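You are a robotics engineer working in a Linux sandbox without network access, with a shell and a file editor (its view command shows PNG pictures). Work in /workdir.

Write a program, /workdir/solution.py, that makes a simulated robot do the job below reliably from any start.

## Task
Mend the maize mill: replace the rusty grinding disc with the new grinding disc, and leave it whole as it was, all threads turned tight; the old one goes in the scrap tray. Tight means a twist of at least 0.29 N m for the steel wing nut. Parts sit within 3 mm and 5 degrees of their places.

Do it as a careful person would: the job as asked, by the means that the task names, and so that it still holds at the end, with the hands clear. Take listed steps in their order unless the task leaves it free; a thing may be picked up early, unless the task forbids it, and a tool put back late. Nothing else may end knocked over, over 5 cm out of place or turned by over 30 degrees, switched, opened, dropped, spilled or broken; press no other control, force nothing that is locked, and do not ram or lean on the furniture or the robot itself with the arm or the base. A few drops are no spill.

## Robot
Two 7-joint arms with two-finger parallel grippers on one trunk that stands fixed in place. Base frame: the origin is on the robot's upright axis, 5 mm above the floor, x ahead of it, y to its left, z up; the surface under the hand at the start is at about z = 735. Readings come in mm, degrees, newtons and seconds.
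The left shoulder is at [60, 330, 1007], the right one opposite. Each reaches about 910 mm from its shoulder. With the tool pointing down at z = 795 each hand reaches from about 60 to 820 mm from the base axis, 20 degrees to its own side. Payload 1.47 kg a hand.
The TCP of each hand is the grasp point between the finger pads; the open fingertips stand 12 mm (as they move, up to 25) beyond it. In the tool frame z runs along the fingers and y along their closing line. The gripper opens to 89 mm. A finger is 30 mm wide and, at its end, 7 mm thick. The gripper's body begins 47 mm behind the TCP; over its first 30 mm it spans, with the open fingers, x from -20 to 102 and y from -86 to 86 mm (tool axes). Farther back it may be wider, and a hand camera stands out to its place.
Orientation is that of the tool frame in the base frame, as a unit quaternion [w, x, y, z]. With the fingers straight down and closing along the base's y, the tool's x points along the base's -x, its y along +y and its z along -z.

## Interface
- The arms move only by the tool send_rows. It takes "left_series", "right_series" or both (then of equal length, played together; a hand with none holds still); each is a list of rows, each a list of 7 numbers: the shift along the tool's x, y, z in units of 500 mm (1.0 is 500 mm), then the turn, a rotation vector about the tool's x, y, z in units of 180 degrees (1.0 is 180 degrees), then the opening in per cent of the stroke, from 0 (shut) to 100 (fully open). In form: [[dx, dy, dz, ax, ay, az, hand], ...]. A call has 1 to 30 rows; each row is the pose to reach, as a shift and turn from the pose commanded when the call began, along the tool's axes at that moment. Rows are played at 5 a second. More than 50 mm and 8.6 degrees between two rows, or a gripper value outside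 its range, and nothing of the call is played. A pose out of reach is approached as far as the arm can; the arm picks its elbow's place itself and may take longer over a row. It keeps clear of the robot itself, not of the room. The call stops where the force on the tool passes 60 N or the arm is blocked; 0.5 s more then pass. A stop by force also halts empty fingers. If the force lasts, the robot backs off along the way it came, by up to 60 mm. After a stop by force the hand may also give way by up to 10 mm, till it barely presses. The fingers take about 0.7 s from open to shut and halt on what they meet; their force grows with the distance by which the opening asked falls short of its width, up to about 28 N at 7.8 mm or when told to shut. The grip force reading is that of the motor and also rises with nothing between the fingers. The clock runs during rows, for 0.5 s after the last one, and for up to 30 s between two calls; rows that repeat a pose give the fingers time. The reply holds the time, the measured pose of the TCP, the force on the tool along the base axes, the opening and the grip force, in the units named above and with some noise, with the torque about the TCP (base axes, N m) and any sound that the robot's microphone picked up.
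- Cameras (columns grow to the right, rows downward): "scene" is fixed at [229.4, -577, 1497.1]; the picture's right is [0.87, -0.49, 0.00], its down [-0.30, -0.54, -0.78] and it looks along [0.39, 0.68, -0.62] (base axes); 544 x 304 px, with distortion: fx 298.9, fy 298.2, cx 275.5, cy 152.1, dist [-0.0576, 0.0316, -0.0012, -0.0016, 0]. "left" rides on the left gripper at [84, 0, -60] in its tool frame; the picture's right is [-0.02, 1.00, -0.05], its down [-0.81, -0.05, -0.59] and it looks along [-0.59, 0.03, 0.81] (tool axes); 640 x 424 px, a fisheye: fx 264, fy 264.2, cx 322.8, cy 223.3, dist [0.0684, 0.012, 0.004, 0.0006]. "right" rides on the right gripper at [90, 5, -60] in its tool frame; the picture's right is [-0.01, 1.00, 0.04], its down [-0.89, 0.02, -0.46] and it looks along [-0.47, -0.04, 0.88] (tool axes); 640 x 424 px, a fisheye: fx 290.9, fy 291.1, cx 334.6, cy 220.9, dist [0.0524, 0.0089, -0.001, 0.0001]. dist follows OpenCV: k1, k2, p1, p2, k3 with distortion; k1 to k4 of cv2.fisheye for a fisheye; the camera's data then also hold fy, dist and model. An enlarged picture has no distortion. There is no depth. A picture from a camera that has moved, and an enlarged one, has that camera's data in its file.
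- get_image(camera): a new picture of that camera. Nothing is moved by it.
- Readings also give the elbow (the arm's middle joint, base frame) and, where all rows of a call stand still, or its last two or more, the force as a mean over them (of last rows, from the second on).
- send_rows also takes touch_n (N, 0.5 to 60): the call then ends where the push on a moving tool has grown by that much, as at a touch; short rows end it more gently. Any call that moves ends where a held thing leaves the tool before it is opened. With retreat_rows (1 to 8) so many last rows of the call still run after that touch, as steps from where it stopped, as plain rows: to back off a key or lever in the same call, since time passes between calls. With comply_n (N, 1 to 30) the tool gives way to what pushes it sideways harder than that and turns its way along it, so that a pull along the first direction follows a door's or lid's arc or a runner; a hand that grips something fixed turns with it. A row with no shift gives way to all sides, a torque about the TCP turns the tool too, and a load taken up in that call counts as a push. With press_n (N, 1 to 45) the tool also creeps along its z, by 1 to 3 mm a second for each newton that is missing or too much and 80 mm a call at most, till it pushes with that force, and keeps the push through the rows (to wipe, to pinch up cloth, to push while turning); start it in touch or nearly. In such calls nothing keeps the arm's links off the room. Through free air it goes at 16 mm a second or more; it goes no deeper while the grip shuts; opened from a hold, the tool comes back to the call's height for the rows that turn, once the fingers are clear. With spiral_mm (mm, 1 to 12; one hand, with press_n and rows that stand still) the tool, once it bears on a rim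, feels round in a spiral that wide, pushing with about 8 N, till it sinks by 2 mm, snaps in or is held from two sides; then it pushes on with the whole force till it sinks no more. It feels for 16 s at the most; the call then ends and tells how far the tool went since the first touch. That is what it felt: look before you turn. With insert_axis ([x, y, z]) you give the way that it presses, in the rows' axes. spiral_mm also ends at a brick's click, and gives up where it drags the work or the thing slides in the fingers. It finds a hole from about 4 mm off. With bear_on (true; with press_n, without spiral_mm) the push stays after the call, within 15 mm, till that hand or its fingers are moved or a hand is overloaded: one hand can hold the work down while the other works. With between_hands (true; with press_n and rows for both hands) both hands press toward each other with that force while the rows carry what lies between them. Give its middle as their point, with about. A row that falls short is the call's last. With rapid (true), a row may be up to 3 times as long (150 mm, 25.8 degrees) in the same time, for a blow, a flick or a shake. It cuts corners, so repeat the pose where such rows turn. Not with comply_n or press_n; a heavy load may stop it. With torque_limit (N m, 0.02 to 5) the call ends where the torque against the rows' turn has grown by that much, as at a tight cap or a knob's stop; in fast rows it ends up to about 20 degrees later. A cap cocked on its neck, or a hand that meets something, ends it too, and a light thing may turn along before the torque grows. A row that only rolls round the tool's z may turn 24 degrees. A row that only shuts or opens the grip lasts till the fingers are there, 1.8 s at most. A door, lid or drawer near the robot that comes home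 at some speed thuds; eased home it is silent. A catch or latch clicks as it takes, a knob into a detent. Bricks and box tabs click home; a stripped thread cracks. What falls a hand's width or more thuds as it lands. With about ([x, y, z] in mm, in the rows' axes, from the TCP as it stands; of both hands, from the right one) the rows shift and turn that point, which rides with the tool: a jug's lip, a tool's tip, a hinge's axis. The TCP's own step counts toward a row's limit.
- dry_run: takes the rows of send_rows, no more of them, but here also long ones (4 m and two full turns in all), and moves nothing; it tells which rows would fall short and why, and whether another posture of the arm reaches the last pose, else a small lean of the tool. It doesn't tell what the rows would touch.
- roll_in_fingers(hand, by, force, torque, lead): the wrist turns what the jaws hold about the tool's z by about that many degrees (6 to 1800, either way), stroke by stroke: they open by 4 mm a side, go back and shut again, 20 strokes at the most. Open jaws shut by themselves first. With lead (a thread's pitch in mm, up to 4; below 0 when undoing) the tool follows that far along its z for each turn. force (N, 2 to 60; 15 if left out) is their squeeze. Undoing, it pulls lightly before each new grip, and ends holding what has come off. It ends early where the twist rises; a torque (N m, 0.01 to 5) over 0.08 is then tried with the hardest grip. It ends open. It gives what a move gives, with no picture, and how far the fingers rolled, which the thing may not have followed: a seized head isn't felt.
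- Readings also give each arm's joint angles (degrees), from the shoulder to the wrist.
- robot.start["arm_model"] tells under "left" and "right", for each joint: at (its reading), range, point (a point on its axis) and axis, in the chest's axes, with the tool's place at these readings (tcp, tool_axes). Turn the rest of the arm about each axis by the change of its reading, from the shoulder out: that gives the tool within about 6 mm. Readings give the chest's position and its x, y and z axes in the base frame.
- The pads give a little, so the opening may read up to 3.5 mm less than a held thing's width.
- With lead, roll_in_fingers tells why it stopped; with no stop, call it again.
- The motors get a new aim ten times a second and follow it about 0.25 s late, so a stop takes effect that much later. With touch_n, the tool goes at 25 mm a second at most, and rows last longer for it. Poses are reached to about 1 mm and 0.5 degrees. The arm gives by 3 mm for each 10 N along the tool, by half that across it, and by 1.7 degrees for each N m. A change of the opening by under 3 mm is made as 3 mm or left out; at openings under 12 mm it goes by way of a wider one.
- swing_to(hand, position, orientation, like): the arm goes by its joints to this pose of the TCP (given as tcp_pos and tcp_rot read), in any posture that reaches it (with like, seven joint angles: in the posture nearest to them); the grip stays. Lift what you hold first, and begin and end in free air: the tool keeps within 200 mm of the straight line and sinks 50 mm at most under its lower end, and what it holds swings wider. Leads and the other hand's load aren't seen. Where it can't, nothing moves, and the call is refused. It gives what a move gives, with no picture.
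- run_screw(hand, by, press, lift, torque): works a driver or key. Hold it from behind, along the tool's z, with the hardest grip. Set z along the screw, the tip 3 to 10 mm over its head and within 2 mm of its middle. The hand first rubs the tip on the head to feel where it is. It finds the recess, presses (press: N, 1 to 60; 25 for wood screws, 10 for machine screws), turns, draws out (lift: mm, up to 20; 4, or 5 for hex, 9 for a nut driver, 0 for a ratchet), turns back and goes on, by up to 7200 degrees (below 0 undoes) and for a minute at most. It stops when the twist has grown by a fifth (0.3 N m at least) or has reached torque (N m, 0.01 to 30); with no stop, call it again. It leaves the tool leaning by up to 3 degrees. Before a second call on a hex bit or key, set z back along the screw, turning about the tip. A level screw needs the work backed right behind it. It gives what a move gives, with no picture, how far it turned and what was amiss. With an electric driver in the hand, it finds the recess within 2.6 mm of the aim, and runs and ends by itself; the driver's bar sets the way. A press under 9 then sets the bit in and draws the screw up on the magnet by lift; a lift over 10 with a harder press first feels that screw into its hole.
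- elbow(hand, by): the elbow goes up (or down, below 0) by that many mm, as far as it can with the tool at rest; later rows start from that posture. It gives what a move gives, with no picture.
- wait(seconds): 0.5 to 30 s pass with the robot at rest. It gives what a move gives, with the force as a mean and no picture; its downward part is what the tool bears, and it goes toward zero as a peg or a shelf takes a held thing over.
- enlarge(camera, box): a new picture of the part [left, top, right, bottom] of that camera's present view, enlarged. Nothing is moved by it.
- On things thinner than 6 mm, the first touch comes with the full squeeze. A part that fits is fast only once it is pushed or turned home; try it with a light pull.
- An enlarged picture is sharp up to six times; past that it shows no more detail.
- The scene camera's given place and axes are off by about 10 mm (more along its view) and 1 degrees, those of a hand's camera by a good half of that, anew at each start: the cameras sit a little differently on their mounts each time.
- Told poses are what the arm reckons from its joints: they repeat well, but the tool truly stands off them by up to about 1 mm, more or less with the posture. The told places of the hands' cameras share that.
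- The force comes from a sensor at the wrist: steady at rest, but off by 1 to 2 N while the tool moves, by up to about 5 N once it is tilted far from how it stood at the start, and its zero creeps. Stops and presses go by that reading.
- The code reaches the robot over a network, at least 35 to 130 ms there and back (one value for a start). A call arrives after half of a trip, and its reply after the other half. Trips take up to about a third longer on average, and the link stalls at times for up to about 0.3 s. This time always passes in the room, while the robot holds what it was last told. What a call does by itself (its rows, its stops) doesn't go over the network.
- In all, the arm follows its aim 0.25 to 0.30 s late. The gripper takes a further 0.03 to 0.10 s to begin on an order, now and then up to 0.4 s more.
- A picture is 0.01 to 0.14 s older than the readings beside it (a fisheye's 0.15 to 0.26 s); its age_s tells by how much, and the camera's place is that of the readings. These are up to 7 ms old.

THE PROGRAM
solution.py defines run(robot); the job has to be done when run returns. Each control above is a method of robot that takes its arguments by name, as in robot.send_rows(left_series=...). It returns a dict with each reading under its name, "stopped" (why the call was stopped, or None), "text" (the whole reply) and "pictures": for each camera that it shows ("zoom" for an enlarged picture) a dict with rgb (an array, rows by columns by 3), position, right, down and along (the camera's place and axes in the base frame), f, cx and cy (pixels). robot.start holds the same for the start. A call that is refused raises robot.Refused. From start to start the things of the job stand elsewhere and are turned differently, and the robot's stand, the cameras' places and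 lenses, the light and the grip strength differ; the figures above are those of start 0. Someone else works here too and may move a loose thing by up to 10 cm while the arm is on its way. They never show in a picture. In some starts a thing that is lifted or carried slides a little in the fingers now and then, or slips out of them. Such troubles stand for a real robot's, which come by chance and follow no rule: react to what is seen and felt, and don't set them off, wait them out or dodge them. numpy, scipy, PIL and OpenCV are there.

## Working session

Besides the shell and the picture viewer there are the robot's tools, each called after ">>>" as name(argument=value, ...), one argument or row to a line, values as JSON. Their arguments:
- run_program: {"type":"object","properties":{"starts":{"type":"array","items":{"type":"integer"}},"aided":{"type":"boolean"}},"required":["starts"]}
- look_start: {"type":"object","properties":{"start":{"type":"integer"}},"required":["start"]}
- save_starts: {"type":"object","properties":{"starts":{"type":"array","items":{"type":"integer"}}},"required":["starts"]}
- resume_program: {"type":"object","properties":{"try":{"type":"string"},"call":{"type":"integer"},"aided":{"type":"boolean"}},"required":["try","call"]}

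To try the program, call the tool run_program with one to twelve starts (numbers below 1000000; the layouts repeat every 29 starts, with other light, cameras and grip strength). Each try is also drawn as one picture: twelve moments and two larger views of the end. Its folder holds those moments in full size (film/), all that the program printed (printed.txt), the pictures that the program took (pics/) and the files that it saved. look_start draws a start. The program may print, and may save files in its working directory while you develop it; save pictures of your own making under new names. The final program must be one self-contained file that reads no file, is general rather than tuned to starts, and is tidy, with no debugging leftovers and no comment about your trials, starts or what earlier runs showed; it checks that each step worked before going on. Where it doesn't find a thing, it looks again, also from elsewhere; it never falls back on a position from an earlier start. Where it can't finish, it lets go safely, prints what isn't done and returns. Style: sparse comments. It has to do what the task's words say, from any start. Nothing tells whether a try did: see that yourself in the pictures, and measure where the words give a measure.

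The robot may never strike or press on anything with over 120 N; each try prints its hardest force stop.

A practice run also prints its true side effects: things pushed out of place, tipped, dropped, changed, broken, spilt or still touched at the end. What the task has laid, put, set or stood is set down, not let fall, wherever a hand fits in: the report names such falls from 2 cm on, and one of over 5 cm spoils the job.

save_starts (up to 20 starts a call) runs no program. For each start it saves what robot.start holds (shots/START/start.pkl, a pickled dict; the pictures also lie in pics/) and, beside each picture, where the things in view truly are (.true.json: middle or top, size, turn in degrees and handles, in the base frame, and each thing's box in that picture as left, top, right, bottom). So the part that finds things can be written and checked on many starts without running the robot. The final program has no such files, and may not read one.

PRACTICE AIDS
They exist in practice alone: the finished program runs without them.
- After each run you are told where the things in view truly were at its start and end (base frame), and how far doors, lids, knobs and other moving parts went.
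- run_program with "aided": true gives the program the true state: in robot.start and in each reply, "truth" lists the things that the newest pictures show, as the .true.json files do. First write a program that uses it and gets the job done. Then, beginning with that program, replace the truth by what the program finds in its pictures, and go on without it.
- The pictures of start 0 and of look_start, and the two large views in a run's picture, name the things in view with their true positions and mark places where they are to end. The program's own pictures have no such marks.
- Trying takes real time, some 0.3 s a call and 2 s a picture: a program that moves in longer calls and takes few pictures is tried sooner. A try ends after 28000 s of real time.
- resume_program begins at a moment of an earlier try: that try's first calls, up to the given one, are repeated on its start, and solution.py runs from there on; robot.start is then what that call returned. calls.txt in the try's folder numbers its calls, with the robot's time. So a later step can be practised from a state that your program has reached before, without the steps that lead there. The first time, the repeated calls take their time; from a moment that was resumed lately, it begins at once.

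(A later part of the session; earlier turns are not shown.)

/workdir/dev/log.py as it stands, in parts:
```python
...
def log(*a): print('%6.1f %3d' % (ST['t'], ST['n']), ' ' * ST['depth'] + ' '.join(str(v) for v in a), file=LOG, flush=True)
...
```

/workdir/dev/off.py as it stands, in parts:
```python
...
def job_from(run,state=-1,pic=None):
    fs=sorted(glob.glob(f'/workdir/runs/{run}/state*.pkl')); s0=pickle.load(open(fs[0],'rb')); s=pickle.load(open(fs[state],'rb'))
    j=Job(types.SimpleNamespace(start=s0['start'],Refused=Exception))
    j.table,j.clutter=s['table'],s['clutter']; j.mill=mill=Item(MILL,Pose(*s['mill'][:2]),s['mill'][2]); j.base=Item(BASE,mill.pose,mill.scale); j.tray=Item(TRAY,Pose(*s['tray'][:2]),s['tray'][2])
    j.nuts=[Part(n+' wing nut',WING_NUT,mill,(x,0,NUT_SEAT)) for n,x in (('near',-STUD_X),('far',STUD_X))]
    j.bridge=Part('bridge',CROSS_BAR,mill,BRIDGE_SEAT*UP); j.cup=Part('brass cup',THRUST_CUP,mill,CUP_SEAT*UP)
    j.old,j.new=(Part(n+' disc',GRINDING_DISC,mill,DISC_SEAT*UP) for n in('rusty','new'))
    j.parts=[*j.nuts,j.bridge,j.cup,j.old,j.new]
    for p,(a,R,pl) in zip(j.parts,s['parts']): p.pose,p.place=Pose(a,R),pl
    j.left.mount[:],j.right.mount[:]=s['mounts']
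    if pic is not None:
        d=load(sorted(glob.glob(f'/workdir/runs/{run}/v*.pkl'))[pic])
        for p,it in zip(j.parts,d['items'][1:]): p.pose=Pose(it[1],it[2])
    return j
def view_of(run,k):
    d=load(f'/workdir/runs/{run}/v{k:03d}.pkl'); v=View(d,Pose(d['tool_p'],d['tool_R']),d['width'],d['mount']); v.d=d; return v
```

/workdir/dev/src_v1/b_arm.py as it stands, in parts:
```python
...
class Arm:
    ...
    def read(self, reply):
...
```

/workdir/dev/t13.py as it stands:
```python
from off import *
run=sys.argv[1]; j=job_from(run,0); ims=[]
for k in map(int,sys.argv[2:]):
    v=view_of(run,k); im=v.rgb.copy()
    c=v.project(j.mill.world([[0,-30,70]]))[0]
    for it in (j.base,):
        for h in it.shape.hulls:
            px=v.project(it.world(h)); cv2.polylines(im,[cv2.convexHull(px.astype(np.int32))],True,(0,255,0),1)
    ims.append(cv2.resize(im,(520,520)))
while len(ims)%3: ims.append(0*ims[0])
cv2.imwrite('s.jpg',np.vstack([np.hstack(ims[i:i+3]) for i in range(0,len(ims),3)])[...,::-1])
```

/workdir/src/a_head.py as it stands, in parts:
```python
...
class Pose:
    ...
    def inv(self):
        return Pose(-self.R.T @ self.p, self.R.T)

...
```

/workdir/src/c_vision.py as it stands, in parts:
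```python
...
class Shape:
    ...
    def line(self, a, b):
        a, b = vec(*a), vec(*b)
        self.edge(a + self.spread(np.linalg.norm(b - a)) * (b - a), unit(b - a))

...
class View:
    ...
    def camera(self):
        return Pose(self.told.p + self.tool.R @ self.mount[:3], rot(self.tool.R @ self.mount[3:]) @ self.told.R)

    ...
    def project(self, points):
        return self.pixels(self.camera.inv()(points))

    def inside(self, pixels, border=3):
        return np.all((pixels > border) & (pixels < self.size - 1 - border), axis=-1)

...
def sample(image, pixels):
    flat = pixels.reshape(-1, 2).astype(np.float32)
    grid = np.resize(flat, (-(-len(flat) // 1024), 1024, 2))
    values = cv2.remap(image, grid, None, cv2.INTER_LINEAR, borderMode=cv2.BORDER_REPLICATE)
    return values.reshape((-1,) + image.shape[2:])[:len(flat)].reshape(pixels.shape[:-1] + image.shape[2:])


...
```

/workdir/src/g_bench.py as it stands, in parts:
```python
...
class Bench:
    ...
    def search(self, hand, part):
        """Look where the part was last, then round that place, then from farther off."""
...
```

```bash
cd /workdir && dev/L 020_start23 697 716 230; grep -n ' pic ' runs/020_start23/log.txt | awk '$2>=510 && $2<=712' | sed 's/  */ /g' | tr '\n' ';'; echo; dev/L 020_start3 330 724 200 | grep -v '^[0-9. ]* \. [lr] 1 ' | head -40
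```

```text
 697.0 372 . l 5 [601.4,120.6,974.7] w 88.8 f [-0.3,0.0,-0.1] m [0.0,-0.05,0.02] q [48,24,-34,87,14,71,-8] 
 697.0 373 > rate brass cup 
 697.0 373 > rate brass cup 
 697.0 373 rated 0.37 [598.6 122. 889.7] y-40.7 t93.0
 697.0 373 = seen False brass cup score 0.37 [530.7 58.4 920.9] y-4.6 t0.4 TRUE d [-19.3 -8.6 158.9] y-87.0 t0
 697.0 373 > identify left brass cup 
 697.0 373 > travel left [554.8 103.9 952.4] 88.7
 701.2 374 . l 14 [554.3,103.7,974.6] w 88.8 f [-0.1,0.1,0.3] m [0.0,-0.03,0.02] q [43,14,-20,98,5,67,-83] 
 702.5 375 . l 3 [554.5,103.5,952.9] w 88.8 f [-0.4,0.2,0.2] m [-0.02,-0.06,0.02] q [45,15,-23,100,7,64,-84] 
 702.5 376 > rate brass cup 
 702.5 376 > rate brass cup 
 702.5 376 rated 0.54 [548.4 106.4 773.3] y-96.5 t88.1
 702.5 376 > travel left [554.8 103.9 943.5] 88.7
 704.5 377 . l 4 [554.5,103.6,953.0] w 88.8 f [-0.2,0.3,0.3] m [-0.04,-0.04,0.02] q [45,15,-23,100,7,64,-84] 
 705.7 378 . l 3 [554.7,103.8,943.7] w 88.8 f [0.1,0.1,0.1] m [-0.01,0.01,0.02] q [45,16,-23,101,7,63,-85] 
 705.7 379 > rate brass cup 
 705.7 379 > rate brass cup 
 705.7 379 rated 0.62 [549.1 109.5 773.2] y-94.4 t87.7
 705.7 379 = seen True brass cup score 0.62 [549.1 109.5 773.2] y-94.4 t87.7 TRUE d [-0.9 42.5 11.2] y-87.0 t0
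 705.7 379 = seen None brass cup score 0.62 [549.1 109.5 773.2] y-94.4 t87.7 TRUE d [-0.9 42.5 11.2] y-87.0 t0
 705.7 379 > stand_up left brass cup
 705.7 379 > take left brass cup 
 705.7 379 > choose_grip left brass cup 
 705.7 379 = grip (np.float64(-4.415071021148151),-21,np.float64(40.36537658554823),array([-32.16,2.48,84.02]))
 705.7 379 > travel left [525.4 111.3 876.7] 40.4
 711.3 380 . l 16 [524.7,111.0,947.4] w 40.5 f [-0.1,0.4,0.0] m [-0.06,-0.02,0.0] q [44,-2,-17,129,-15,34,-145] 
 712.4 381 . l 4 [525.3,111.6,901.1] w 40.5 f [-2.7,1.2,1.3] m [-0.06,0.0,0.04] q [43,2,-17,132,-16,26,-144] / stopped in row 3 (left hand): the force on the tool passed its limit at 60 N (the readings are from after the stop); 
 713.2 382 . l 1 [526.3,111.3,915.6] w 40.5 f [-0.2,0.3,0.0] m [-0.04,-0.03,0.01] q [43,1,-17,131,-15,29,-144] 
 714.7 383 . l 4 [526.5,111.3,915.5] w 40.5 f [-0.1,0.2,-0.1] m [-0.03,-0.01,0.01] q [43,1,-17,131,-15,29,-144] 
 715.6 384 . l 3 [526.5,111.0,901.4] w 40.7 f [-2.0,0.7,2.5] m [0.04,0.07,0.05] q [43,3,-16,132,-16,27,-144] / stopped in row 2 (left hand): the force on the tool passed its limit at 60 N (the readings are from after the stop); 
505: 514.5 291 pic 64;513: 520.7 294 pic 65;514: 520.7 295 pic 66;518: 526.6 298 pic 67;519: 526.6 299 pic 68;523: 532.4 302 pic 69;524: 532.4 303 pic 70;531: 540.2 306 pic 71;538: 544.7 309 pic 72;547: 550.1 312 pic 73;556: 554.5 315 pic 74;565: 558.4 318 pic 75;574: 564.1 321 pic 76;583: 570.4 324 pic 77;595: 601.4 327 pic 78;602: 605.2 330 pic 79;611: 609.0 333 pic 80;620: 612.4 336 pic 81;627: 616.1 339 pic 82;636: 620.9 342 pic 83;643: 624.6 345 pic 84;652: 634.0 349 pic 85;653: 634.0 350 pic 86;657: 640.4 353 pic 87;658: 640.4 354 pic 88;662: 646.6 357 pic 89;663: 646.6 358 pic 90;670: 655.2 361 pic 91;679: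 659.4 364 pic 92;688: 663.2 367 pic 93;700: 693.2 370 pic 94;707: 697.0 373 pic 95;716: 702.5 376 pic 96;723: 705.7 379 pic 97;
 331.3 181 . l 12 [408.3,-147.5,820.0] w 39.3 f [0.1,0.5,0.2] m [-0.08,0.02,-0.03] q [66,36,-3,92,-31,59,-61] 
 332.3 182 . l 2 [408.4,-147.4,819.8] w 39.3 f [0.1,0.3,0.1] m [-0.04,0.02,-0.01] q [66,36,-3,92,-31,59,-61] 
 332.3 182 > inspect 
 332.3 183 = held near wing nut score 0.80 in_hand [-2.69 -0.49 27.85] axis [-45.86 2.47] yaw -98.3 [ 421.6 -138.5 796.9] y-42.9 t24.3 TRUE d [-2.4 -2.5 3.9] y137.0 t24
 333.5 184 . l 2 [408.5,-147.4,818.4] w 39.3 f [-0.2,0.2,-0.1] m [-0.02,-0.03,-0.03] q [66,37,-3,92,-31,59,-62] 
 335.7 185 . l 8 {'touch_n': 4} [408.6,-147.8,778.8] w 39.3 f [-0.1,0.2,0.5] m [-0.06,0.02,-0.02] q [66,41,-3,92,-32,55,-59] 
 336.9 186 . l 3 {'touch_n': 4} [408.3,-147.6,773.6] w 39.3 f [-0.1,0.5,0.5] m [-0.09,0.02,-0.03] q [65,41,-3,92,-32,55,-59] 
 338.7 187 . l 5 [407.7,-147.2,811.7] w 53.6 f [-0.1,0.3,0.2] m [-0.05,-0.02,-0.02] q [65,37,-2,92,-31,59,-61] 
 338.7 187 > observe left near wing nut
 338.7 188 = seen True near wing nut score 0.70 [ 420.3 -138.1 744.6] y-36.6 t0.0 TRUE d [-0.7 -1.1 0.6] y144.0 t0
 338.7 188 > remove far wing nut
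 338.7 188 > unscrew left far wing nut
 338.7 188 > reach_nut left far wing nut 
 338.7 188 > travel left [699.6 4.2 966.1] 52.9
 344.2 189 . l 22 [700.4,4.2,1045.3] w 53.6 f [-0.1,0.2,0.3] m [-0.04,0.0,-0.02] q [30,44,-7,45,5,76,-62] 
 345.7 190 . l 4 [700.2,4.0,1005.9] w 53.6 f [0.1,0.5,0.0] m [-0.07,0.03,-0.01] q [29,48,-6,43,5,78,-62] 
 348.3 191 . l 10 {'touch_n': 5} [700.0,4.0,965.9] w 53.6 f [0.0,0.3,0.5] m [-0.05,0.01,-0.01] q [29,51,-6,43,5,77,-61] 
 348.3 191 > observe left far wing nut
 348.3 192 = seen True far wing nut score 0.76 [699.5 4. 897.1] y-96.1 t0.0 TRUE d [-0.5 -1. 1.1] y-96.0 t0
 348.3 192 > travel left [698. 6.3 970.9]
 350.2 193 . l 5 [699.2,5.7,1048.9] w 53.6 f [0.0,0.3,0.5] m [-0.04,0.03,-0.02] q [26,43,-2,44,6,76,-72] 
 351.5 194 . l 3 [698.3,6.2,1008.4] w 53.6 f [0.1,0.6,0.2] m [-0.08,0.03,-0.02] q [26,46,-2,44,6,77,-72] 
 353.9 195 . l 9 {'touch_n': 5} [698.1,5.9,970.6] w 53.6 f [0.0,0.3,0.4] m [-0.04,0.02,-0.01] q [26,50,-2,43,6,78,-72] 
 355.1 196 . l 3 [698.5,6.3,953.0] w 53.6 f [0.1,0.3,0.2] m [-0.05,0.02,0.0] q [26,51,-2,44,5,77,-71] 
 356.1 197 . l 2 [698.4,6.3,953.8] w 53.6 f [0.2,0.4,0.3] m [-0.06,0.04,-0.01] q [26,52,-2,43,6,78,-72] 
 357.8 198 . l 5 {'touch_n': 5} [697.4,6.6,936.1] w 53.6 f [-0.1,0.1,0.1] m [-0.01,-0.01,0.0] q [26,49,-2,51,6,72,-72] 
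 362.2 200 . l 13 [696.7,4.0,936.5] w 4.1 f [0.3,-0.3,0.1] m [-0.06,0.02,0.01] q [36,51,-17,49,9,73,-11] 
 363.8 201 . l 3 [696.3,3.8,966.0] w 52.9 f [0.0,0.0,0.3] m [0.0,0.04,-0.01] q [35,52,-16,42,9,79,-11] 
 363.8 201 > reach_nut left far wing nut 
 363.8 201 > travel left [699.5 4. 967.3] 52.9
 365.7 202 . l 6 [698.7,4.8,1012.8] w 52.9 f [-0.1,0.4,0.3] m [-0.05,0.0,-0.01] q [34,45,-15,48,11,75,-13] 
 367.1 203 . l 4 [698.8,4.0,967.2] w 52.9 f [0.1,0.0,0.4] m [0.01,0.02,-0.01] q [33,50,-14,45,11,76,-13] 
 367.1 203 > observe left far wing nut
 367.1 204 = seen True far wing nut score 0.71 [699.6 4.2 897.1] y-36.3 t0.0 TRUE d [-0.4 -0.8 0.1] y-36.0 t0
 367.1 204 > travel left [698.2 5.6 964. ]
 371.5 205 . l 17 [697.5,6.6,1047.5] w 52.9 f [0.1,0.4,0.0] m [-0.06,0.03,-0.02] q [27,41,-2,48,4,74,-101] 
 372.7 206 . l 3 [697.7,6.3,967.3] w 52.9 f [-0.1,0.2,-0.3] m [-0.03,-0.01,-0.01] q [27,49,-2,45,3,76,-101] 
 373.7 207 . l 2 {'touch_n': 5} [697.9,6.4,964.8] w 52.9 f [0.2,0.3,0.4] m [-0.04,0.04,-0.01] q [27,49,-2,46,3,76,-101] 
 375.0 208 . l 3 [698.1,5.5,946.7] w 52.4 f [-0.1,0.4,0.1] m [-0.06,0.0,-0.01] q [27,53,-1,41,3,78,-100] 
 376.6 209 . l 5 {'touch_n': 5} [698.0,5.4,928.5] w 52.9 f [0.1,0.4,0.2] m [-0.06,0.01,0.0] q [27,53,-1,45,3,75,-100] 
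```

```bash
cd /workdir && dev/L 020_start3 376 470 170 | head -48; echo ...; dev/L 020_start3 700 800 170 | grep -v '> travel' | head -50
```

```text
 376.6 209 . l 5 {'touch_n': 5} [698.0,5.4,928.5] w 52.9 f [0.1,0.4,0.2] m [-0.06,0.01,0.0] q [27,53,-1,45,3,75,-100] 
 378.4 210 . l 1 [697.8,5.7,928.5] w 39.3 f [-0.5,0.6,0.2] m [-0.06,-0.01,-0.01] q [27,53,-1,45,3,75,-100] 
 380.2 211 . l 6 {'torque_limit': 0.14} [697.3,4.6,928.5] w 39.3 f [0.1,-0.2,0.1] m [-0.05,0.0,0.01] q [31,53,-8,45,5,76,-61] 
 381.8 212 . l 4 [698.7,7.1,930.1] w 52.9 f [0.2,0.1,0.1] m [-0.01,0.03,-0.01] q [26,51,-4,49,11,73,-65] 
 383.2 213 . l 1 [698.3,6.9,929.7] w 39.3 f [-0.2,0.2,0.4] m [-0.01,-0.04,0.01] q [26,50,-4,49,11,73,-65] 
 386.4 214 . l 13 {'torque_limit': 0.14} [696.9,3.2,930.0] w 39.3 f [2.7,-0.7,0.2] m [0.04,0.02,0.0] q [41,53,-26,49,14,73,26] 
 392.8 215 . l 27 [698.2,7.0,929.9] w 53.2 f [-0.2,0.2,0.2] m [-0.02,-0.01,0.0] q [20,51,9,49,0,72,-151] 
 394.1 216 . l 1 [698.7,7.8,930.2] w 39.3 f [-1.1,2.8,0.6] m [-0.09,0.02,-0.02] q [20,51,9,49,0,72,-151] 
 397.3 217 . l 13 {'torque_limit': 0.14} [696.2,3.5,930.7] w 39.3 f [-3.0,2.8,0.5] m [-0.04,0.01,0.0] q [35,51,-12,49,3,73,-59] 
 399.3 218 . l 4 [698.8,7.3,930.4] w 52.9 f [0.0,0.0,0.4] m [0.0,0.01,-0.01] q [27,50,-6,50,12,72,-66] 
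 400.6 219 . l 1 [698.4,7.1,930.5] w 39.3 f [-0.4,0.0,0.4] m [0.03,-0.02,-0.01] q [27,50,-6,50,12,72,-66] 
 403.8 220 . l 13 {'torque_limit': 0.14} [696.9,3.2,930.7] w 39.3 f [-0.1,-0.7,0.3] m [0.01,-0.01,0.0] q [40,53,-24,49,13,73,26] 
 410.0 221 . l 27 [698.3,6.9,930.1] w 52.9 f [-0.2,0.2,0.4] m [-0.03,-0.01,0.0] q [19,51,10,50,0,72,-151] 
 411.6 222 . l 1 [698.7,7.8,930.3] w 39.3 f [-3.1,2.5,0.9] m [0.03,-0.01,-0.02] q [19,51,10,49,0,72,-151] 
 414.8 223 . l 13 {'torque_limit': 0.14} [696.2,3.3,930.6] w 39.3 f [-1.1,1.5,1.0] m [0.06,0.16,0.01] q [35,51,-11,49,2,72,-59] 
 416.4 224 . l 4 [698.4,6.8,931.0] w 52.9 f [0.0,0.0,0.5] m [0.01,0.01,0.0] q [27,50,-5,50,11,72,-65] 
 417.4 225 . l 1 [698.2,6.8,931.0] w 39.3 f [-1.2,0.6,0.9] m [-0.04,0.01,-0.01] q [27,50,-5,50,11,72,-65] 
 420.7 226 . l 13 {'torque_limit': 0.14} [697.2,2.9,931.2] w 39.3 f [2.5,-0.1,0.2] m [0.0,0.02,-0.02] q [41,53,-26,49,14,73,26] 
 426.9 227 . l 27 [698.5,6.4,930.7] w 52.9 f [0.0,0.3,0.3] m [-0.05,0.01,-0.01] q [20,50,8,50,0,72,-151] 
 428.4 228 . l 1 [698.7,7.8,931.1] w 39.3 f [-3.0,2.8,0.8] m [0.0,-0.01,-0.03] q [20,51,8,49,0,72,-151] 
 431.7 229 . l 13 {'torque_limit': 0.14} [696.3,3.4,931.3] w 39.3 f [-1.1,2.2,0.9] m [-0.03,0.2,0.02] q [35,51,-13,49,3,73,-60] 
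 433.3 230 . l 4 [698.5,6.8,931.4] w 52.9 f [-0.2,0.3,0.4] m [-0.03,-0.03,0.0] q [27,50,-6,49,13,73,-66] 
 434.9 231 . l 1 [698.4,6.7,931.4] w 39.3 f [-3.0,0.1,0.5] m [0.0,-0.04,0.01] q [27,50,-6,49,13,73,-66] 
 438.1 232 . l 13 {'torque_limit': 0.14} [697.2,3.1,931.9] w 39.3 f [2.6,-0.3,0.7] m [-0.03,0.0,0.01] q [42,53,-28,49,16,73,25] 
 444.3 233 . l 27 [699.2,7.1,931.2] w 53.2 f [0.3,0.2,0.6] m [-0.03,0.05,-0.01] q [21,51,6,49,1,73,-152] 
 445.9 234 . l 1 [698.9,7.8,932.1] w 39.3 f [2.3,1.5,0.2] m [-0.02,-0.05,0.0] q [21,50,6,49,1,72,-152] 
 449.1 235 . l 13 {'torque_limit': 0.14} [696.1,3.9,932.2] w 39.3 f [-1.6,2.7,1.7] m [0.09,0.12,-0.01] q [35,51,-12,49,2,73,-59] 
 450.7 236 . l 4 [698.7,7.2,931.6] w 52.9 f [0.1,0.1,0.2] m [-0.01,0.02,0.0] q [27,50,-5,50,12,73,-66] 
 452.0 237 . l 1 [698.5,7.1,931.6] w 39.3 f [-0.5,0.2,0.5] m [-0.03,-0.03,0.01] q [27,50,-5,49,12,73,-66] 
 455.2 238 . l 13 {'torque_limit': 0.14} [696.7,3.2,931.9] w 39.3 f [-0.4,-0.1,0.6] m [-0.04,0.01,0.0] q [41,53,-26,49,14,73,25] 
 461.4 239 . l 27 [699.0,7.6,931.8] w 53.2 f [0.0,0.0,0.3] m [0.01,0.01,0.0] q [20,50,8,50,0,72,-151] 
 463.0 240 . l 1 [699.0,7.8,932.0] w 39.3 f [0.2,0.3,0.3] m [-0.03,0.03,0.0] q [20,50,8,50,0,72,-151] 
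 466.2 241 . l 13 {'torque_limit': 0.14} [696.0,3.6,932.2] w 39.3 f [-1.9,2.6,0.2] m [-0.05,0.09,0.0] q [36,51,-14,49,4,73,-60] 
 467.8 242 . l 4 [699.0,6.9,932.1] w 52.9 f [-0.1,0.4,0.3] m [-0.06,-0.01,0.01] q [28,50,-7,49,13,73,-66] 
 469.6 243 . l 1 [698.5,6.9,932.8] w 39.3 f [-2.6,0.6,1.9] m [-0.07,0.04,-0.01] q [28,50,-7,49,13,73,-66] 
...
 700.1 339 . l 1 [698.8,6.6,938.3] w 38.1 f [-2.6,-0.5,0.5] m [-0.06,0.05,-0.01] q [25,51,-2,47,9,74,-64] 
 703.3 340 . l 13 {'torque_limit': 0.14} [697.8,3.4,938.0] w 38.1 f [-0.9,-0.1,0.4] m [-0.05,-0.01,-0.01] q [39,52,-21,48,10,73,27] 
 704.8 341 . l 4 [697.7,3.5,940.7] w 38.1 f [-0.4,-0.1,0.0] m [0.0,-0.05,-0.01] q [39,52,-21,48,10,74,27] 
 705.6 342 . l 1 [697.7,3.5,938.4] w 37.6 f [-0.2,0.0,0.0] m [-0.02,-0.01,-0.01] q [39,52,-21,48,9,73,27] 
 711.8 343 . l 27 [700.4,7.5,938.3] w 53.2 f [0.0,0.0,0.3] m [0.0,0.01,0.0] q [18,51,12,48,-2,74,-150] 
 712.8 344 . l 1 [700.2,7.6,938.5] w 38.1 f [-0.3,0.9,0.3] m [0.01,0.01,0.0] q [18,51,12,48,-2,74,-150] 
 716.0 345 . l 13 {'torque_limit': 0.14} [696.3,4.6,938.5] w 38.1 f [-3.9,3.4,1.4] m [0.04,0.12,0.01] q [32,51,-6,48,-2,74,-58] 
 717.5 346 . l 4 [696.2,4.4,940.0] w 38.1 f [-5.1,2.9,0.5] m [0.11,0.11,0.01] q [32,51,-7,47,-2,74,-57] 
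 718.3 347 . l 1 [696.2,4.4,938.5] w 38.1 f [-5.6,3.7,1.5] m [0.06,0.15,0.0] q [32,51,-7,48,-2,74,-57] 
 720.3 348 . l 4 [700.3,6.9,938.2] w 53.6 f [-0.1,0.2,0.3] m [-0.03,0.0,0.0] q [24,51,0,47,7,74,-64] 
 722.1 349 . l 1 [698.7,5.9,938.3] w 36.4 f [-1.8,-2.2,0.4] m [-0.06,0.01,0.0] q [24,51,0,48,7,74,-64] 
 723.5 350 . l 3 [700.0,7.6,967.0] w 53.2 f [-0.1,-0.1,-0.1] m [0.01,0.0,0.0] q [24,53,0,39,7,80,-63] 
 723.5 350 TROUBLE the far wing nut did not come off
 723.5 350 TROUBLE the far wing nut did not come off
 723.5 350 > remove far wing nut
 723.5 350 > unscrew left far wing nut
 723.5 350 > reach_nut left far wing nut 
 725.4 351 . l 6 [700.8,4.5,1043.3] w 53.2 f [-0.2,0.1,0.2] m [-0.03,0.0,-0.01] q [28,43,-2,46,1,74,-60] 
 726.8 352 . l 4 [701.0,4.4,1004.4] w 53.2 f [-0.1,0.1,0.4] m [-0.03,0.0,0.0] q [27,47,-2,44,1,77,-60] 
 728.8 353 . l 7 {'touch_n': 5} [700.7,4.3,975.8] w 53.2 f [0.0,0.1,0.1] m [-0.02,0.02,-0.01] q [28,48,-2,46,1,75,-60] 
 728.8 353 > observe left far wing nut
 728.8 354 = seen True far wing nut score 0.78 [699.8 4.3 904.5] y-151.1 t0.0 TRUE d [-0.2 -0.7 0.5] y-151.0 t0
 732.4 355 . l 13 [699.4,6.5,1044.5] w 53.2 f [-0.4,0.2,0.5] m [-0.03,-0.02,0.0] q [21,44,10,44,-3,77,-123] 
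 733.6 356 . l 3 [699.8,6.8,975.7] w 53.2 f [-0.3,0.5,-0.2] m [-0.08,-0.02,0.0] q [20,48,10,46,-3,75,-123] 
 734.9 357 . l 3 [698.0,6.3,961.7] w 53.2 f [-0.1,0.1,0.4] m [-0.02,0.01,0.0] q [21,52,9,41,-4,79,-123] 
 735.9 358 . l 2 [698.2,6.4,960.8] w 53.2 f [-0.2,0.1,0.2] m [-0.02,-0.02,0.0] q [21,52,9,42,-4,79,-123] 
 737.5 359 . l 5 {'touch_n': 5} [698.9,6.9,943.8] w 53.2 f [-0.1,0.0,0.4] m [-0.01,0.01,0.0] q [21,51,10,46,-4,75,-123] 
 738.7 360 . l 1 [698.7,7.2,943.0] w 4.1 f [-0.8,0.5,0.4] m [-0.08,0.03,-0.01] q [20,51,10,47,-3,74,-123] 
 742.0 361 . l 13 [696.9,4.6,943.3] w 4.1 f [-2.4,1.4,0.3] m [0.0,0.05,0.0] q [30,50,-5,47,0,74,-63] 
 743.6 362 . l 3 [698.1,4.8,974.5] w 53.6 f [-0.3,-0.2,0.2] m [0.01,-0.04,-0.01] q [30,53,-5,38,0,81,-63] 
 743.6 362 > reach_nut left far wing nut 
 745.4 363 . l 6 [700.3,4.5,1046.2] w 53.6 f [-0.2,0.1,0.3] m [-0.02,0.0,-0.01] q [28,43,-4,46,3,75,-61] 
 746.9 364 . l 4 [700.2,4.3,1007.1] w 53.6 f [-0.3,0.4,0.1] m [-0.06,-0.04,-0.01] q [28,47,-3,44,2,76,-61] 
 749.1 365 . l 8 {'touch_n': 5} [700.3,4.6,975.0] w 53.6 f [-0.1,0.5,0.3] m [-0.09,0.0,-0.01] q [28,48,-3,46,2,75,-61] 
 749.1 365 > observe left far wing nut
 749.1 366 = seen True far wing nut score 0.79 [699.7 3.9 904.4] y-90.8 t0.0 TRUE d [-0.3 -1.1 0.4] y-91.0 t0
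 753.7 367 . l 18 [699.0,7.3,1046.2] w 53.6 f [-0.2,0.2,0.3] m [-0.03,0.01,0.0] q [17,43,15,47,-3,75,-153] 
 754.9 368 . l 3 [699.1,6.8,971.9] w 53.6 f [0.0,0.1,0.0] m [-0.03,0.02,0.0] q [17,49,14,47,-4,75,-153] 
 756.1 369 . l 3 [698.9,7.0,955.2] w 53.6 f [-0.2,0.2,0.2] m [-0.03,-0.01,-0.01] q [18,52,14,43,-4,77,-153] 
 757.8 370 . l 5 {'touch_n': 5} [698.8,7.7,937.5] w 53.6 f [-0.1,0.5,0.2] m [-0.09,-0.01,-0.01] q [17,52,14,47,-4,74,-153] 
 759.0 371 . l 1 [698.9,7.9,937.8] w 39.3 f [0.0,0.4,0.4] m [-0.07,0.01,-0.01] q [17,52,14,47,-4,74,-153] 
 762.2 372 . l 13 {'torque_limit': 0.14} [696.4,3.5,937.8] w 39.3 f [-0.8,0.0,1.1] m [-0.03,-0.02,0.0] q [33,51,-8,48,0,74,-58] 
 763.6 373 . l 4 [696.2,3.6,943.1] w 39.3 f [0.0,-0.1,0.3] m [0.0,0.01,0.0] q [33,51,-8,47,0,75,-58] 
 764.9 374 NEWPLACE steel wing nut [700. 5. 916.] -> [701. 5. 929.] tilt 0
 764.9 374 . l 3 [696.9,3.8,953.4] w 39.3 f [0.0,0.1,0.1] m [-0.02,0.0,-0.01] q [33,51,-8,44,0,77,-58] 
 764.9 374 > inspect 
 764.9 375 = held far wing nut score 0.80 in_hand [-0.07 1.94 34.62] axis [-2.95 -9.36] yaw -89.4 [700.4 5.9 919. ] y2.5 t0.4 TRUE d [-0.6 -0.1 -0. ] y2.0 t0
 764.9 375 DROP far wing nut (-70,45)
 767.0 376 . l 7 [571.9,58.4,982.8] w 39.3 f [-0.2,0.0,0.4] m [-0.01,-0.02,0.0] q [38,15,-9,96,-5,61,-54] 
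 768.2 377 . l 3 [572.0,58.3,952.7] w 39.3 f [-0.1,0.3,0.5] m [-0.06,0.01,-0.01] q [38,17,-8,99,-5,57,-54] 
```

```bash
cd /workdir && cat dev/t9.py; cd dev && python t13.py 020_start23 66 68 70 71 96 97
```

```text
from off import *
import re,time
from multiprocessing import Pool
cases=[]
for run in ('017_start20','017_start23','017_start26'):
    pics=[];name=None
    for l in open(f'/workdir/runs/{run}/log.txt'):
        m=re.search(r'> search left (.*)',l)
        if m: name=m[1].strip(); pics=[]; cases.append((run,name,pics,l.split()[0]))
        if re.search(r'> (remove|take|stand_up)',l): pics=[]
        m=re.search(r' pic (\d+)',l)
        if m: pics.append(int(m[1]))
def go(c):
    run,name,pics,t=c; V=[view_of(run,k) for k in pics]; W=[i for i,v in enumerate(V) if v.lens is not None][:3]
    if len(W)<3: return ''
    j=job_from(run,0,pics[0]); 
    for p in j.parts: p.place='mill' if p.pose.p[2]>j.table+90 else 'table'
    p=[p for p in j.parts if p.name==name][0]; p.place='lost'; last=j.tops(p.pose.p)[-1]
    t0=time.time(); s=j.strangers([V[i] for i in W],last); t1=time.time()
    r=j.nooks(p,[V[i+1] for i in W],last) if 'disc' not in name else []
    if 'disc' in name:
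        for i in [0]+list(range(W[2]+2,W[2]+3)):
            f=j.rate(p,j.rate(p,p.lying_at([s[0] if i else last]),[V[i]],(12,7,4))[:3],[V[i]],(3,1.5,1))[0]; r.append((round(f.score,2),f.world(11*UP),round(f.pose.tilt)))
    T={(tuple(t['centre']),t['tilt']) for i in W for t in V[i].d['truth'] if name.split()[-1] in t['name'] and 'new' not in t['name']}
    return f'{run} {t} {name}  | {r} {time.time()-t1:.0f}s | {T}'
if __name__=='__main__':
    cv2.setNumThreads(1)
    for s in Pool(2).map(go,cases,1): print(s)
```

View /workdir/dev/s.jpg

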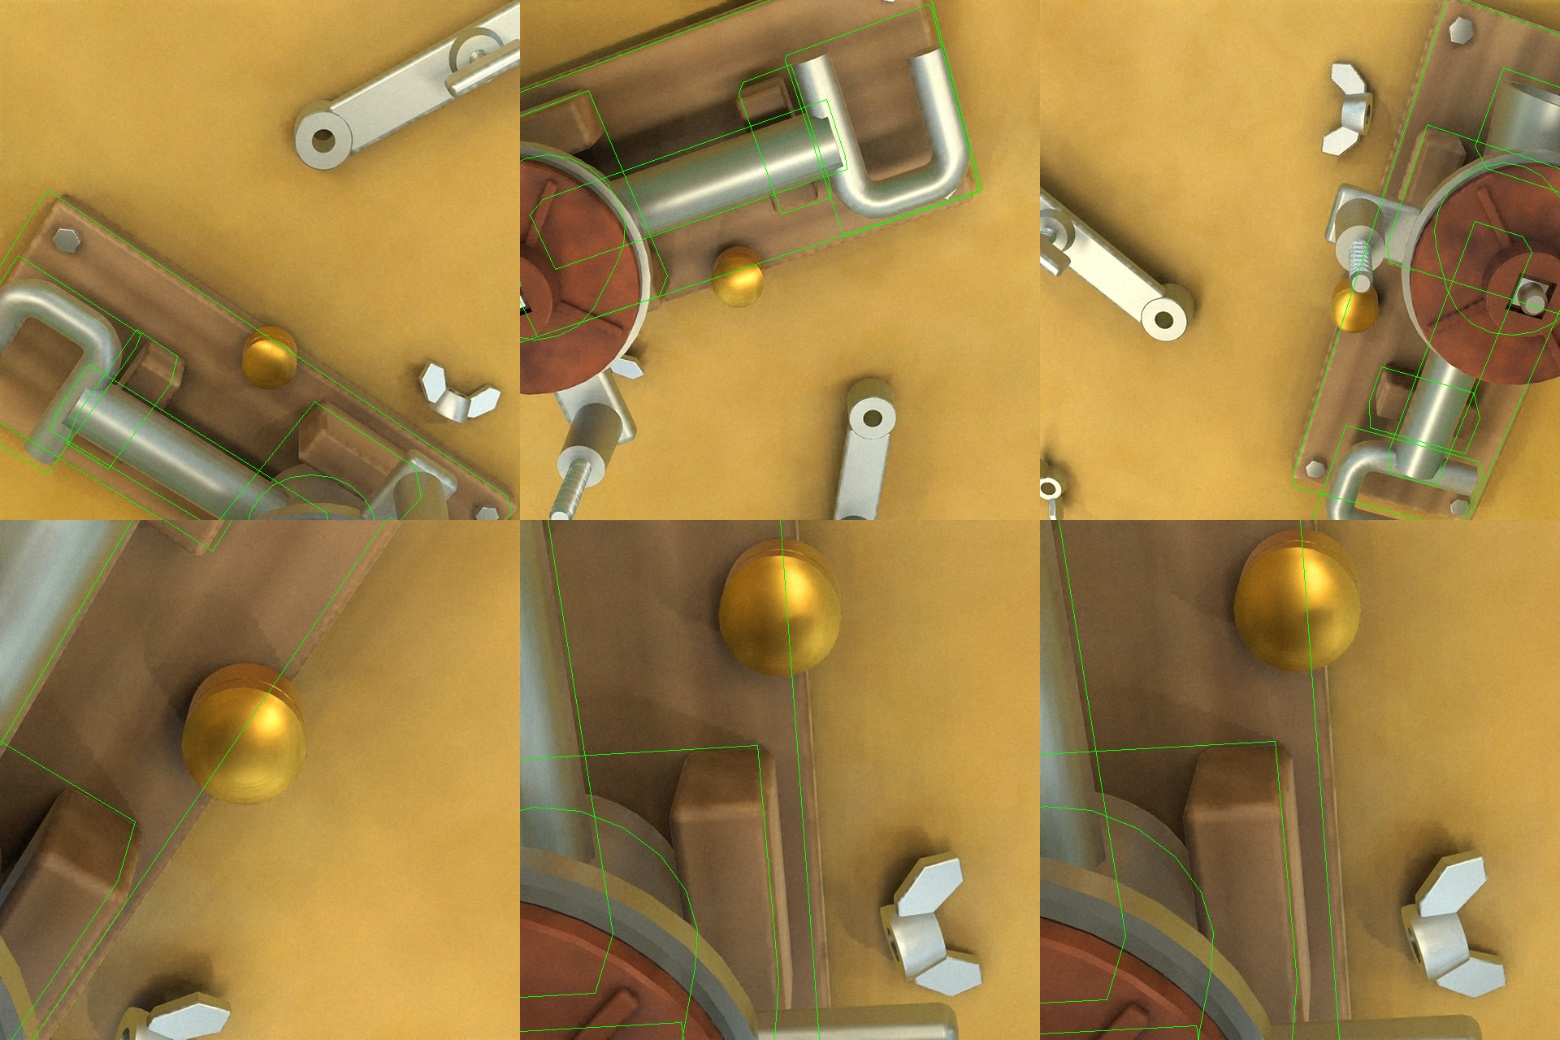

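```bash
cd /workdir && cat > dev/t14.py <<'EOF'
from off import *
ims=[]
for run in ('020_start23','020_start20','020_start26','020_start9','020_start14','020_start3'):
    j=job_from(run,0); n=len(glob.glob(f'/workdir/runs/{run}/v*.pkl')); best=None
    target=j.mill.pose([[-52,-60,16],[-52,0,16],[0,-60,16],[52,-60,16]])
    for k in range(20,n):
        v=view_of(run,k)
        if v.lens is None and v.inside(v.project(target)).all() and not v.d['held']:
            e=j.mill.pose.inv()(v.camera.p); c=abs(e[0]+110)+.3*abs(e[1]+60)
            if best is None or c<best[0]: best=c,v
    v=best[1]; row=[]
    for z in (16,44):
        x,y=np.meshgrid(np.arange(-80,80,.5),np.arange(-130,50,.5))
        im=sample(v.rgb,v.project(j.mill.pose(np.dstack([x,y,0*x+z*j.mill.scale])))).copy()
        for t in range(-70,71,10): cv2.line(im,(2*(t+80),130 if z==16 else 230),(2*(t+80),(150 if t%50 else 170)+(0 if z==16 else 100)),(0,255,0),1)
        cv2.putText(im,'%s s%.3f z%d'%(run[4:],j.mill.scale,z),(4,14),0,.5,(255,255,255),1); row.append(im)
    ims.append(np.vstack(row))
cv2.imwrite('s.jpg',np.hstack(ims)[...,::-1])
EOF
cd dev && python t14.py
```

```text
(no output)
```

View /workdir/dev/s.jpg

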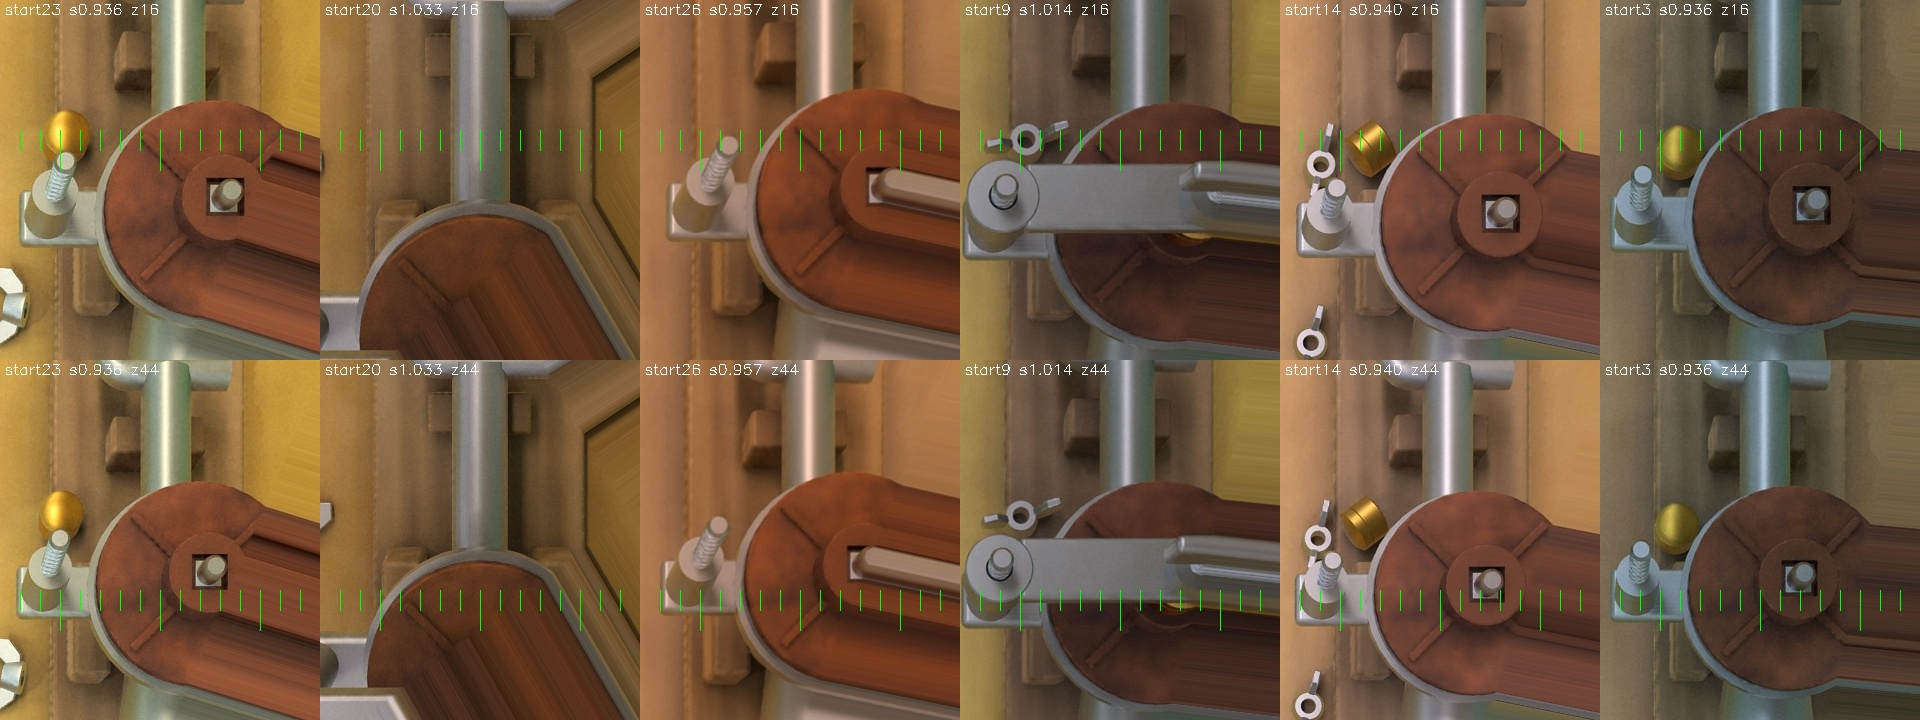

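```bash
cd /workdir && for r in 020_start14 020_start9 020_start20 020_start23; do echo == $r; grep -v ' pic ' runs/$r/log.txt | awk '/= grip/{g=$0} /= seen True/{s=$0} /touch_n/{t=$0} /TROUBLE the fingers m/{if($1!=p){print g; print s; print t; print $0}; p=$1}' | sed 's/  */ /g; s/, /,/g; s/np.float64//g; s/np.int64//g; s/ f \[.*//; s/\(\.[0-9]\)[0-9]*/\1/g; s/TROUBLE the fingers//; s/on their way.*//' | cut -c1-130; done
```

```text
== 020_start14
 264.8 141 = grip ((8.9),-21,(57.1),array([-31.8,-5.0,84.0]))
 275.4 145 = seen True near wing nut score 0.7 [561.4 65.5 731.6] y-81.3 t0.0 TRUE d [-0.6 0.5 0.6] y99.0 t0
 280.4 146 . send l 20 {'touch_n': 5} [558.8,64.8,773.6] w 56.9
 281.6 147  met something 
 281.6 147 = grip ((8.7),-21,(57.1),array([-31.8,-4.8,84.0]))
 288.1 151 = seen True near wing nut score 0.7 [561. 65.6 731.9] y-81.4 t0.0 TRUE d [-1. 0.6 0.9] y99.0 t0
 296.3 155 . send l 20 {'touch_n': 5} [558.8,64.1,773.2] w 56.9
 297.5 156  met something 
 454.7 240 = grip ((369.5),-21,(46.1),array([-31.8,-5.3,84.0]))
 477.3 249 = seen True far wing nut score 0.7 [564.4 156.1 732. ] y99.5 t0.0 TRUE d [-0.6 1.1 1. ] y99.0 t0
 480.0 251 . send l 20 {'touch_n': 5} [532.7,151.0,848.7] w 46.0
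 480.9 252  met something 
 480.9 252 = grip ((369.5),-21,(46.1),array([-31.8,-5.3,84.0]))
 488.1 256 = seen True far wing nut score 0.7 [564.5 155.7 732.2] y99.5 t0.0 TRUE d [-0.5 0.7 1.2] y99.0 t0
 489.7 257 . send l 20 {'touch_n': 5} [533.8,151.2,849.1] w 46.0
 490.6 258  met something 
 651.0 329 = grip ((136.7),-21,(29.4),array([ 23.4,-22.1 ,84.0]))
 659.5 333 = seen True brass cup score 0.7 [590.6 54.5 757.2] y47.1 t91.3 TRUE d [ 6.6 -5.5 15.2] y-133.0 t90
 662.9 335 . send l 19 {'touch_n': 5} [604.5,40.0,847.8] w 29.2
 664.0 336  met something 
 664.0 336 = grip ((137.0),-21,(29.4),array([ 23.6,-21.9,84.0]))
 668.6 340 = seen True brass cup score 0.7 [590.5 54.3 757.3] y47.4 t91.5 TRUE d [ 6.5 -5.7 15.3] y-133.0 t90
 673.2 343 . send l 20 {'touch_n': 5} [603.6,39.9,847.8] w 29.2
 674.1 344  met something 
== 020_start9
 582.1 305 = grip ((251.8),49,(49.1),array([-21.1,-64.5,59.0]))
 594.4 310 = seen True far wing nut score 0.7 [550.1 70.9 755.1] y-18.2 t0.0 TRUE d [0.1 0.9 0.1] y162.0 t0
 600.0 312 . send l 20 {'touch_n': 5} [544.2,54.9,797.0] w 48.3
 601.2 313  met something 
 601.2 313 = grip ((71.8),-35,(49.1),array([-16.1,-49.0,73.7]))
 609.0 316 = seen True far wing nut score 0.7 [549.9 68.2 755.6] y-17.5 t0.0 TRUE d [-0.1 -1.8 0.6] y162.0 t0
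 614.1 318 . send l 19 {'touch_n': 5} [545.0,55.3,806.9] w 48.3
 615.2 319  met something 
 695.8 371 = grip ((115.0),14,(42.2),array([-9.2,19.7,87.3]))
 704.3 375 = seen True brass cup score 0.7 [478.7 115.3 749.5] y24.4 t92.0 TRUE d [ 3.7 -7.7 13.5] y25.0 t90
 709.5 376 . send l 20 {'touch_n': 5} [474.2,124.2,771.2] w 42.1
 710.6 377  met something 
 710.6 377 = grip ((114.4),14,(42.2),array([-9. ,19.8,87.3]))
 713.3 380 = seen True brass cup score 0.7 [478.8 114.9 749.8] y24.4 t92.0 TRUE d [ 3.8 -8.1 13.8] y25.0 t90
 718.4 381 . send l 19 {'touch_n': 5} [474.9,124.0,771.6] w 42.1
 719.3 382  met something 
== 020_start20
 277.6 154 = grip ((99.2),-14,(49.9),array([ 3.5,-21.4,87.3]))
 283.2 157 = seen True near wing nut score 0.7 [564.3 87.7 746.2] y-171.3 t103.1 TRUE d [-0.7 9.7 18.2] y9.0 t102
 289.5 159 . send l 20 {'touch_n': 5} [565.9,75.4,764.9] w 50.1
 293.7 161  missed the near wing nut
 293.7 161 = grip ((98.7),-14,(49.9),array([ 3.3 ,-21.5,87.3]))
 296.4 164 = seen True near wing nut score 0.7 [570.7 89. 746. ] y-169.0 t103.2 TRUE d [-1.3 10. 18. ] y11.0 t102
 302.7 166 . send l 19 {'touch_n': 5} [573.0,75.2,767.0] w 50.1
 303.7 167  met something 
 776.2 419 = grip ((90.0),-14,(42.6),array([ 0.,0.,38.]))
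 781.5 422 = seen True brass cup score 0.8 [561.3 59.5 753.9] y0.0 t179.3 TRUE d [ 0.3 -0.5 18.9] y-73.0 t180
 786.0 425 . send l 9 {'touch_n': 5} [561.1,59.3,764.5] w 43.2
 788.6 427  missed the brass cup
== 020_start23
 230.9 130 = grip ((364.1),-14,(56.9),array([-21.7,-1.5,87.3]))
 244.1 134 = seen True near wing nut score 0.8 [536.7 150.4 756.9] y93.5 t103.4 TRUE d [ 7.7 1.4 16.9] y94.0 t102
 247.6 136 . send l 20 {'touch_n': 5} [507.9,147.2,844.3] w 56.8
 248.4 137  met something 
 248.4 137 = grip ((363.5),-14,(56.9),array([-21.7,-1.3,87.3]))
 255.4 141 = seen True near wing nut score 0.8 [536.4 150.4 756.9] y93.4 t103.5 TRUE d [ 7.4 1.4 16.9] y94.0 t102
 258.8 143 . send l 20 {'touch_n': 5} [507.1,148.4,847.7] w 56.8
 259.7 144  met something 
```

```bash
cd /workdir && cat > dev/t15.py <<'EOF'
import glob,re,numpy as np
tot=0
for f in sorted(glob.glob('/workdir/runs/*/log.txt')):
    L=open(f).read().split('\n'); run=f.split('/')[3]
    m=[l for l in L if '= mill' in l]
    if not m or any('DROP' in l for l in L): continue
    tot+=1
    mill=np.array(re.search(r'= mill \[([^]]*)\]',m[0])[1].split(),float); last=None
    for i,l in enumerate(L):
        s=re.search(r'TROUBLE the (.*) slipped',l)
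        if s and l.split()[0]!=last:
            last=l.split()[0]; key=s[1].split()[-1]
            pos=[re.search(r'\[(-?[\d.]+, -?[\d.]+, -?[\d.]+)\] w',x) for x in L[max(0,i-3):i]]; pos=[p for p in pos if p]
            n=[x for x in L[max(0,i-3):i+120] if 'NEWPLACE' in x and key in x]
            out=''
            for x in n:
                c=np.array(re.search(r'-> \[([^]]*)\]',x)[1].split(),float)
                if c[2]<mill[2]+60: out=str(np.round(c-mill))+x.split('tilt')[1]; break
            print(run,last,s[1],'hand',np.round(np.array(eval(pos[-1][1]))-mill) if pos else '','landed',out)
print(tot)
EOF
python dev/t15.py; for r in runs/016_*; do echo $r $(grep -o 'the [a-z ]* slipped' $r/printed.txt); done
```

```text
008_start24 514.1 new disc hand [-69. 193. 194.] landed 
010_start39 199.1 near wing nut hand [-191. -117.   76.] landed 
013_start109 675.8 brass cup hand [-227.  -50.  100.] landed [-374. -146. -676.] 88
013_start112 469.3 far wing nut hand [ 52.  -3. 301.] landed 
013_start112 546.0 far wing nut hand [ 25.  20. 242.] landed 
014_start118 477.3 bridge hand [-148. -244.   53.] landed 
015_start122 201.9 near wing nut hand [-173. -129.  220.] landed [-240. -142.    7.] 102
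015_start122 660.8 new disc hand [-170.   42.  224.] landed [-213.   51.   35.] 0
015_start122 705.8 new disc hand [-98.  23. 224.] landed [-141.   34.   35.] 0
015_start128 581.1 near wing nut hand [-98.  26. 229.] landed [-128. -179.   10.] 0
015_start131 568.0 rusty disc hand [  97. -318.   65.] landed [-168.   56.   36.] 0
36
runs/016_start205
runs/016_start208
runs/016_start212 the rusty disc slipped
runs/016_start217
runs/016_start222 the far wing nut slipped
runs/016_start223 the brass cup slipped
runs/016_start224
runs/016_start226 the brass cup slipped the bridge slipped
runs/016_start228
runs/016_start229
runs/016_start230 the bridge slipped
runs/016_start231 the brass cup slipped
```

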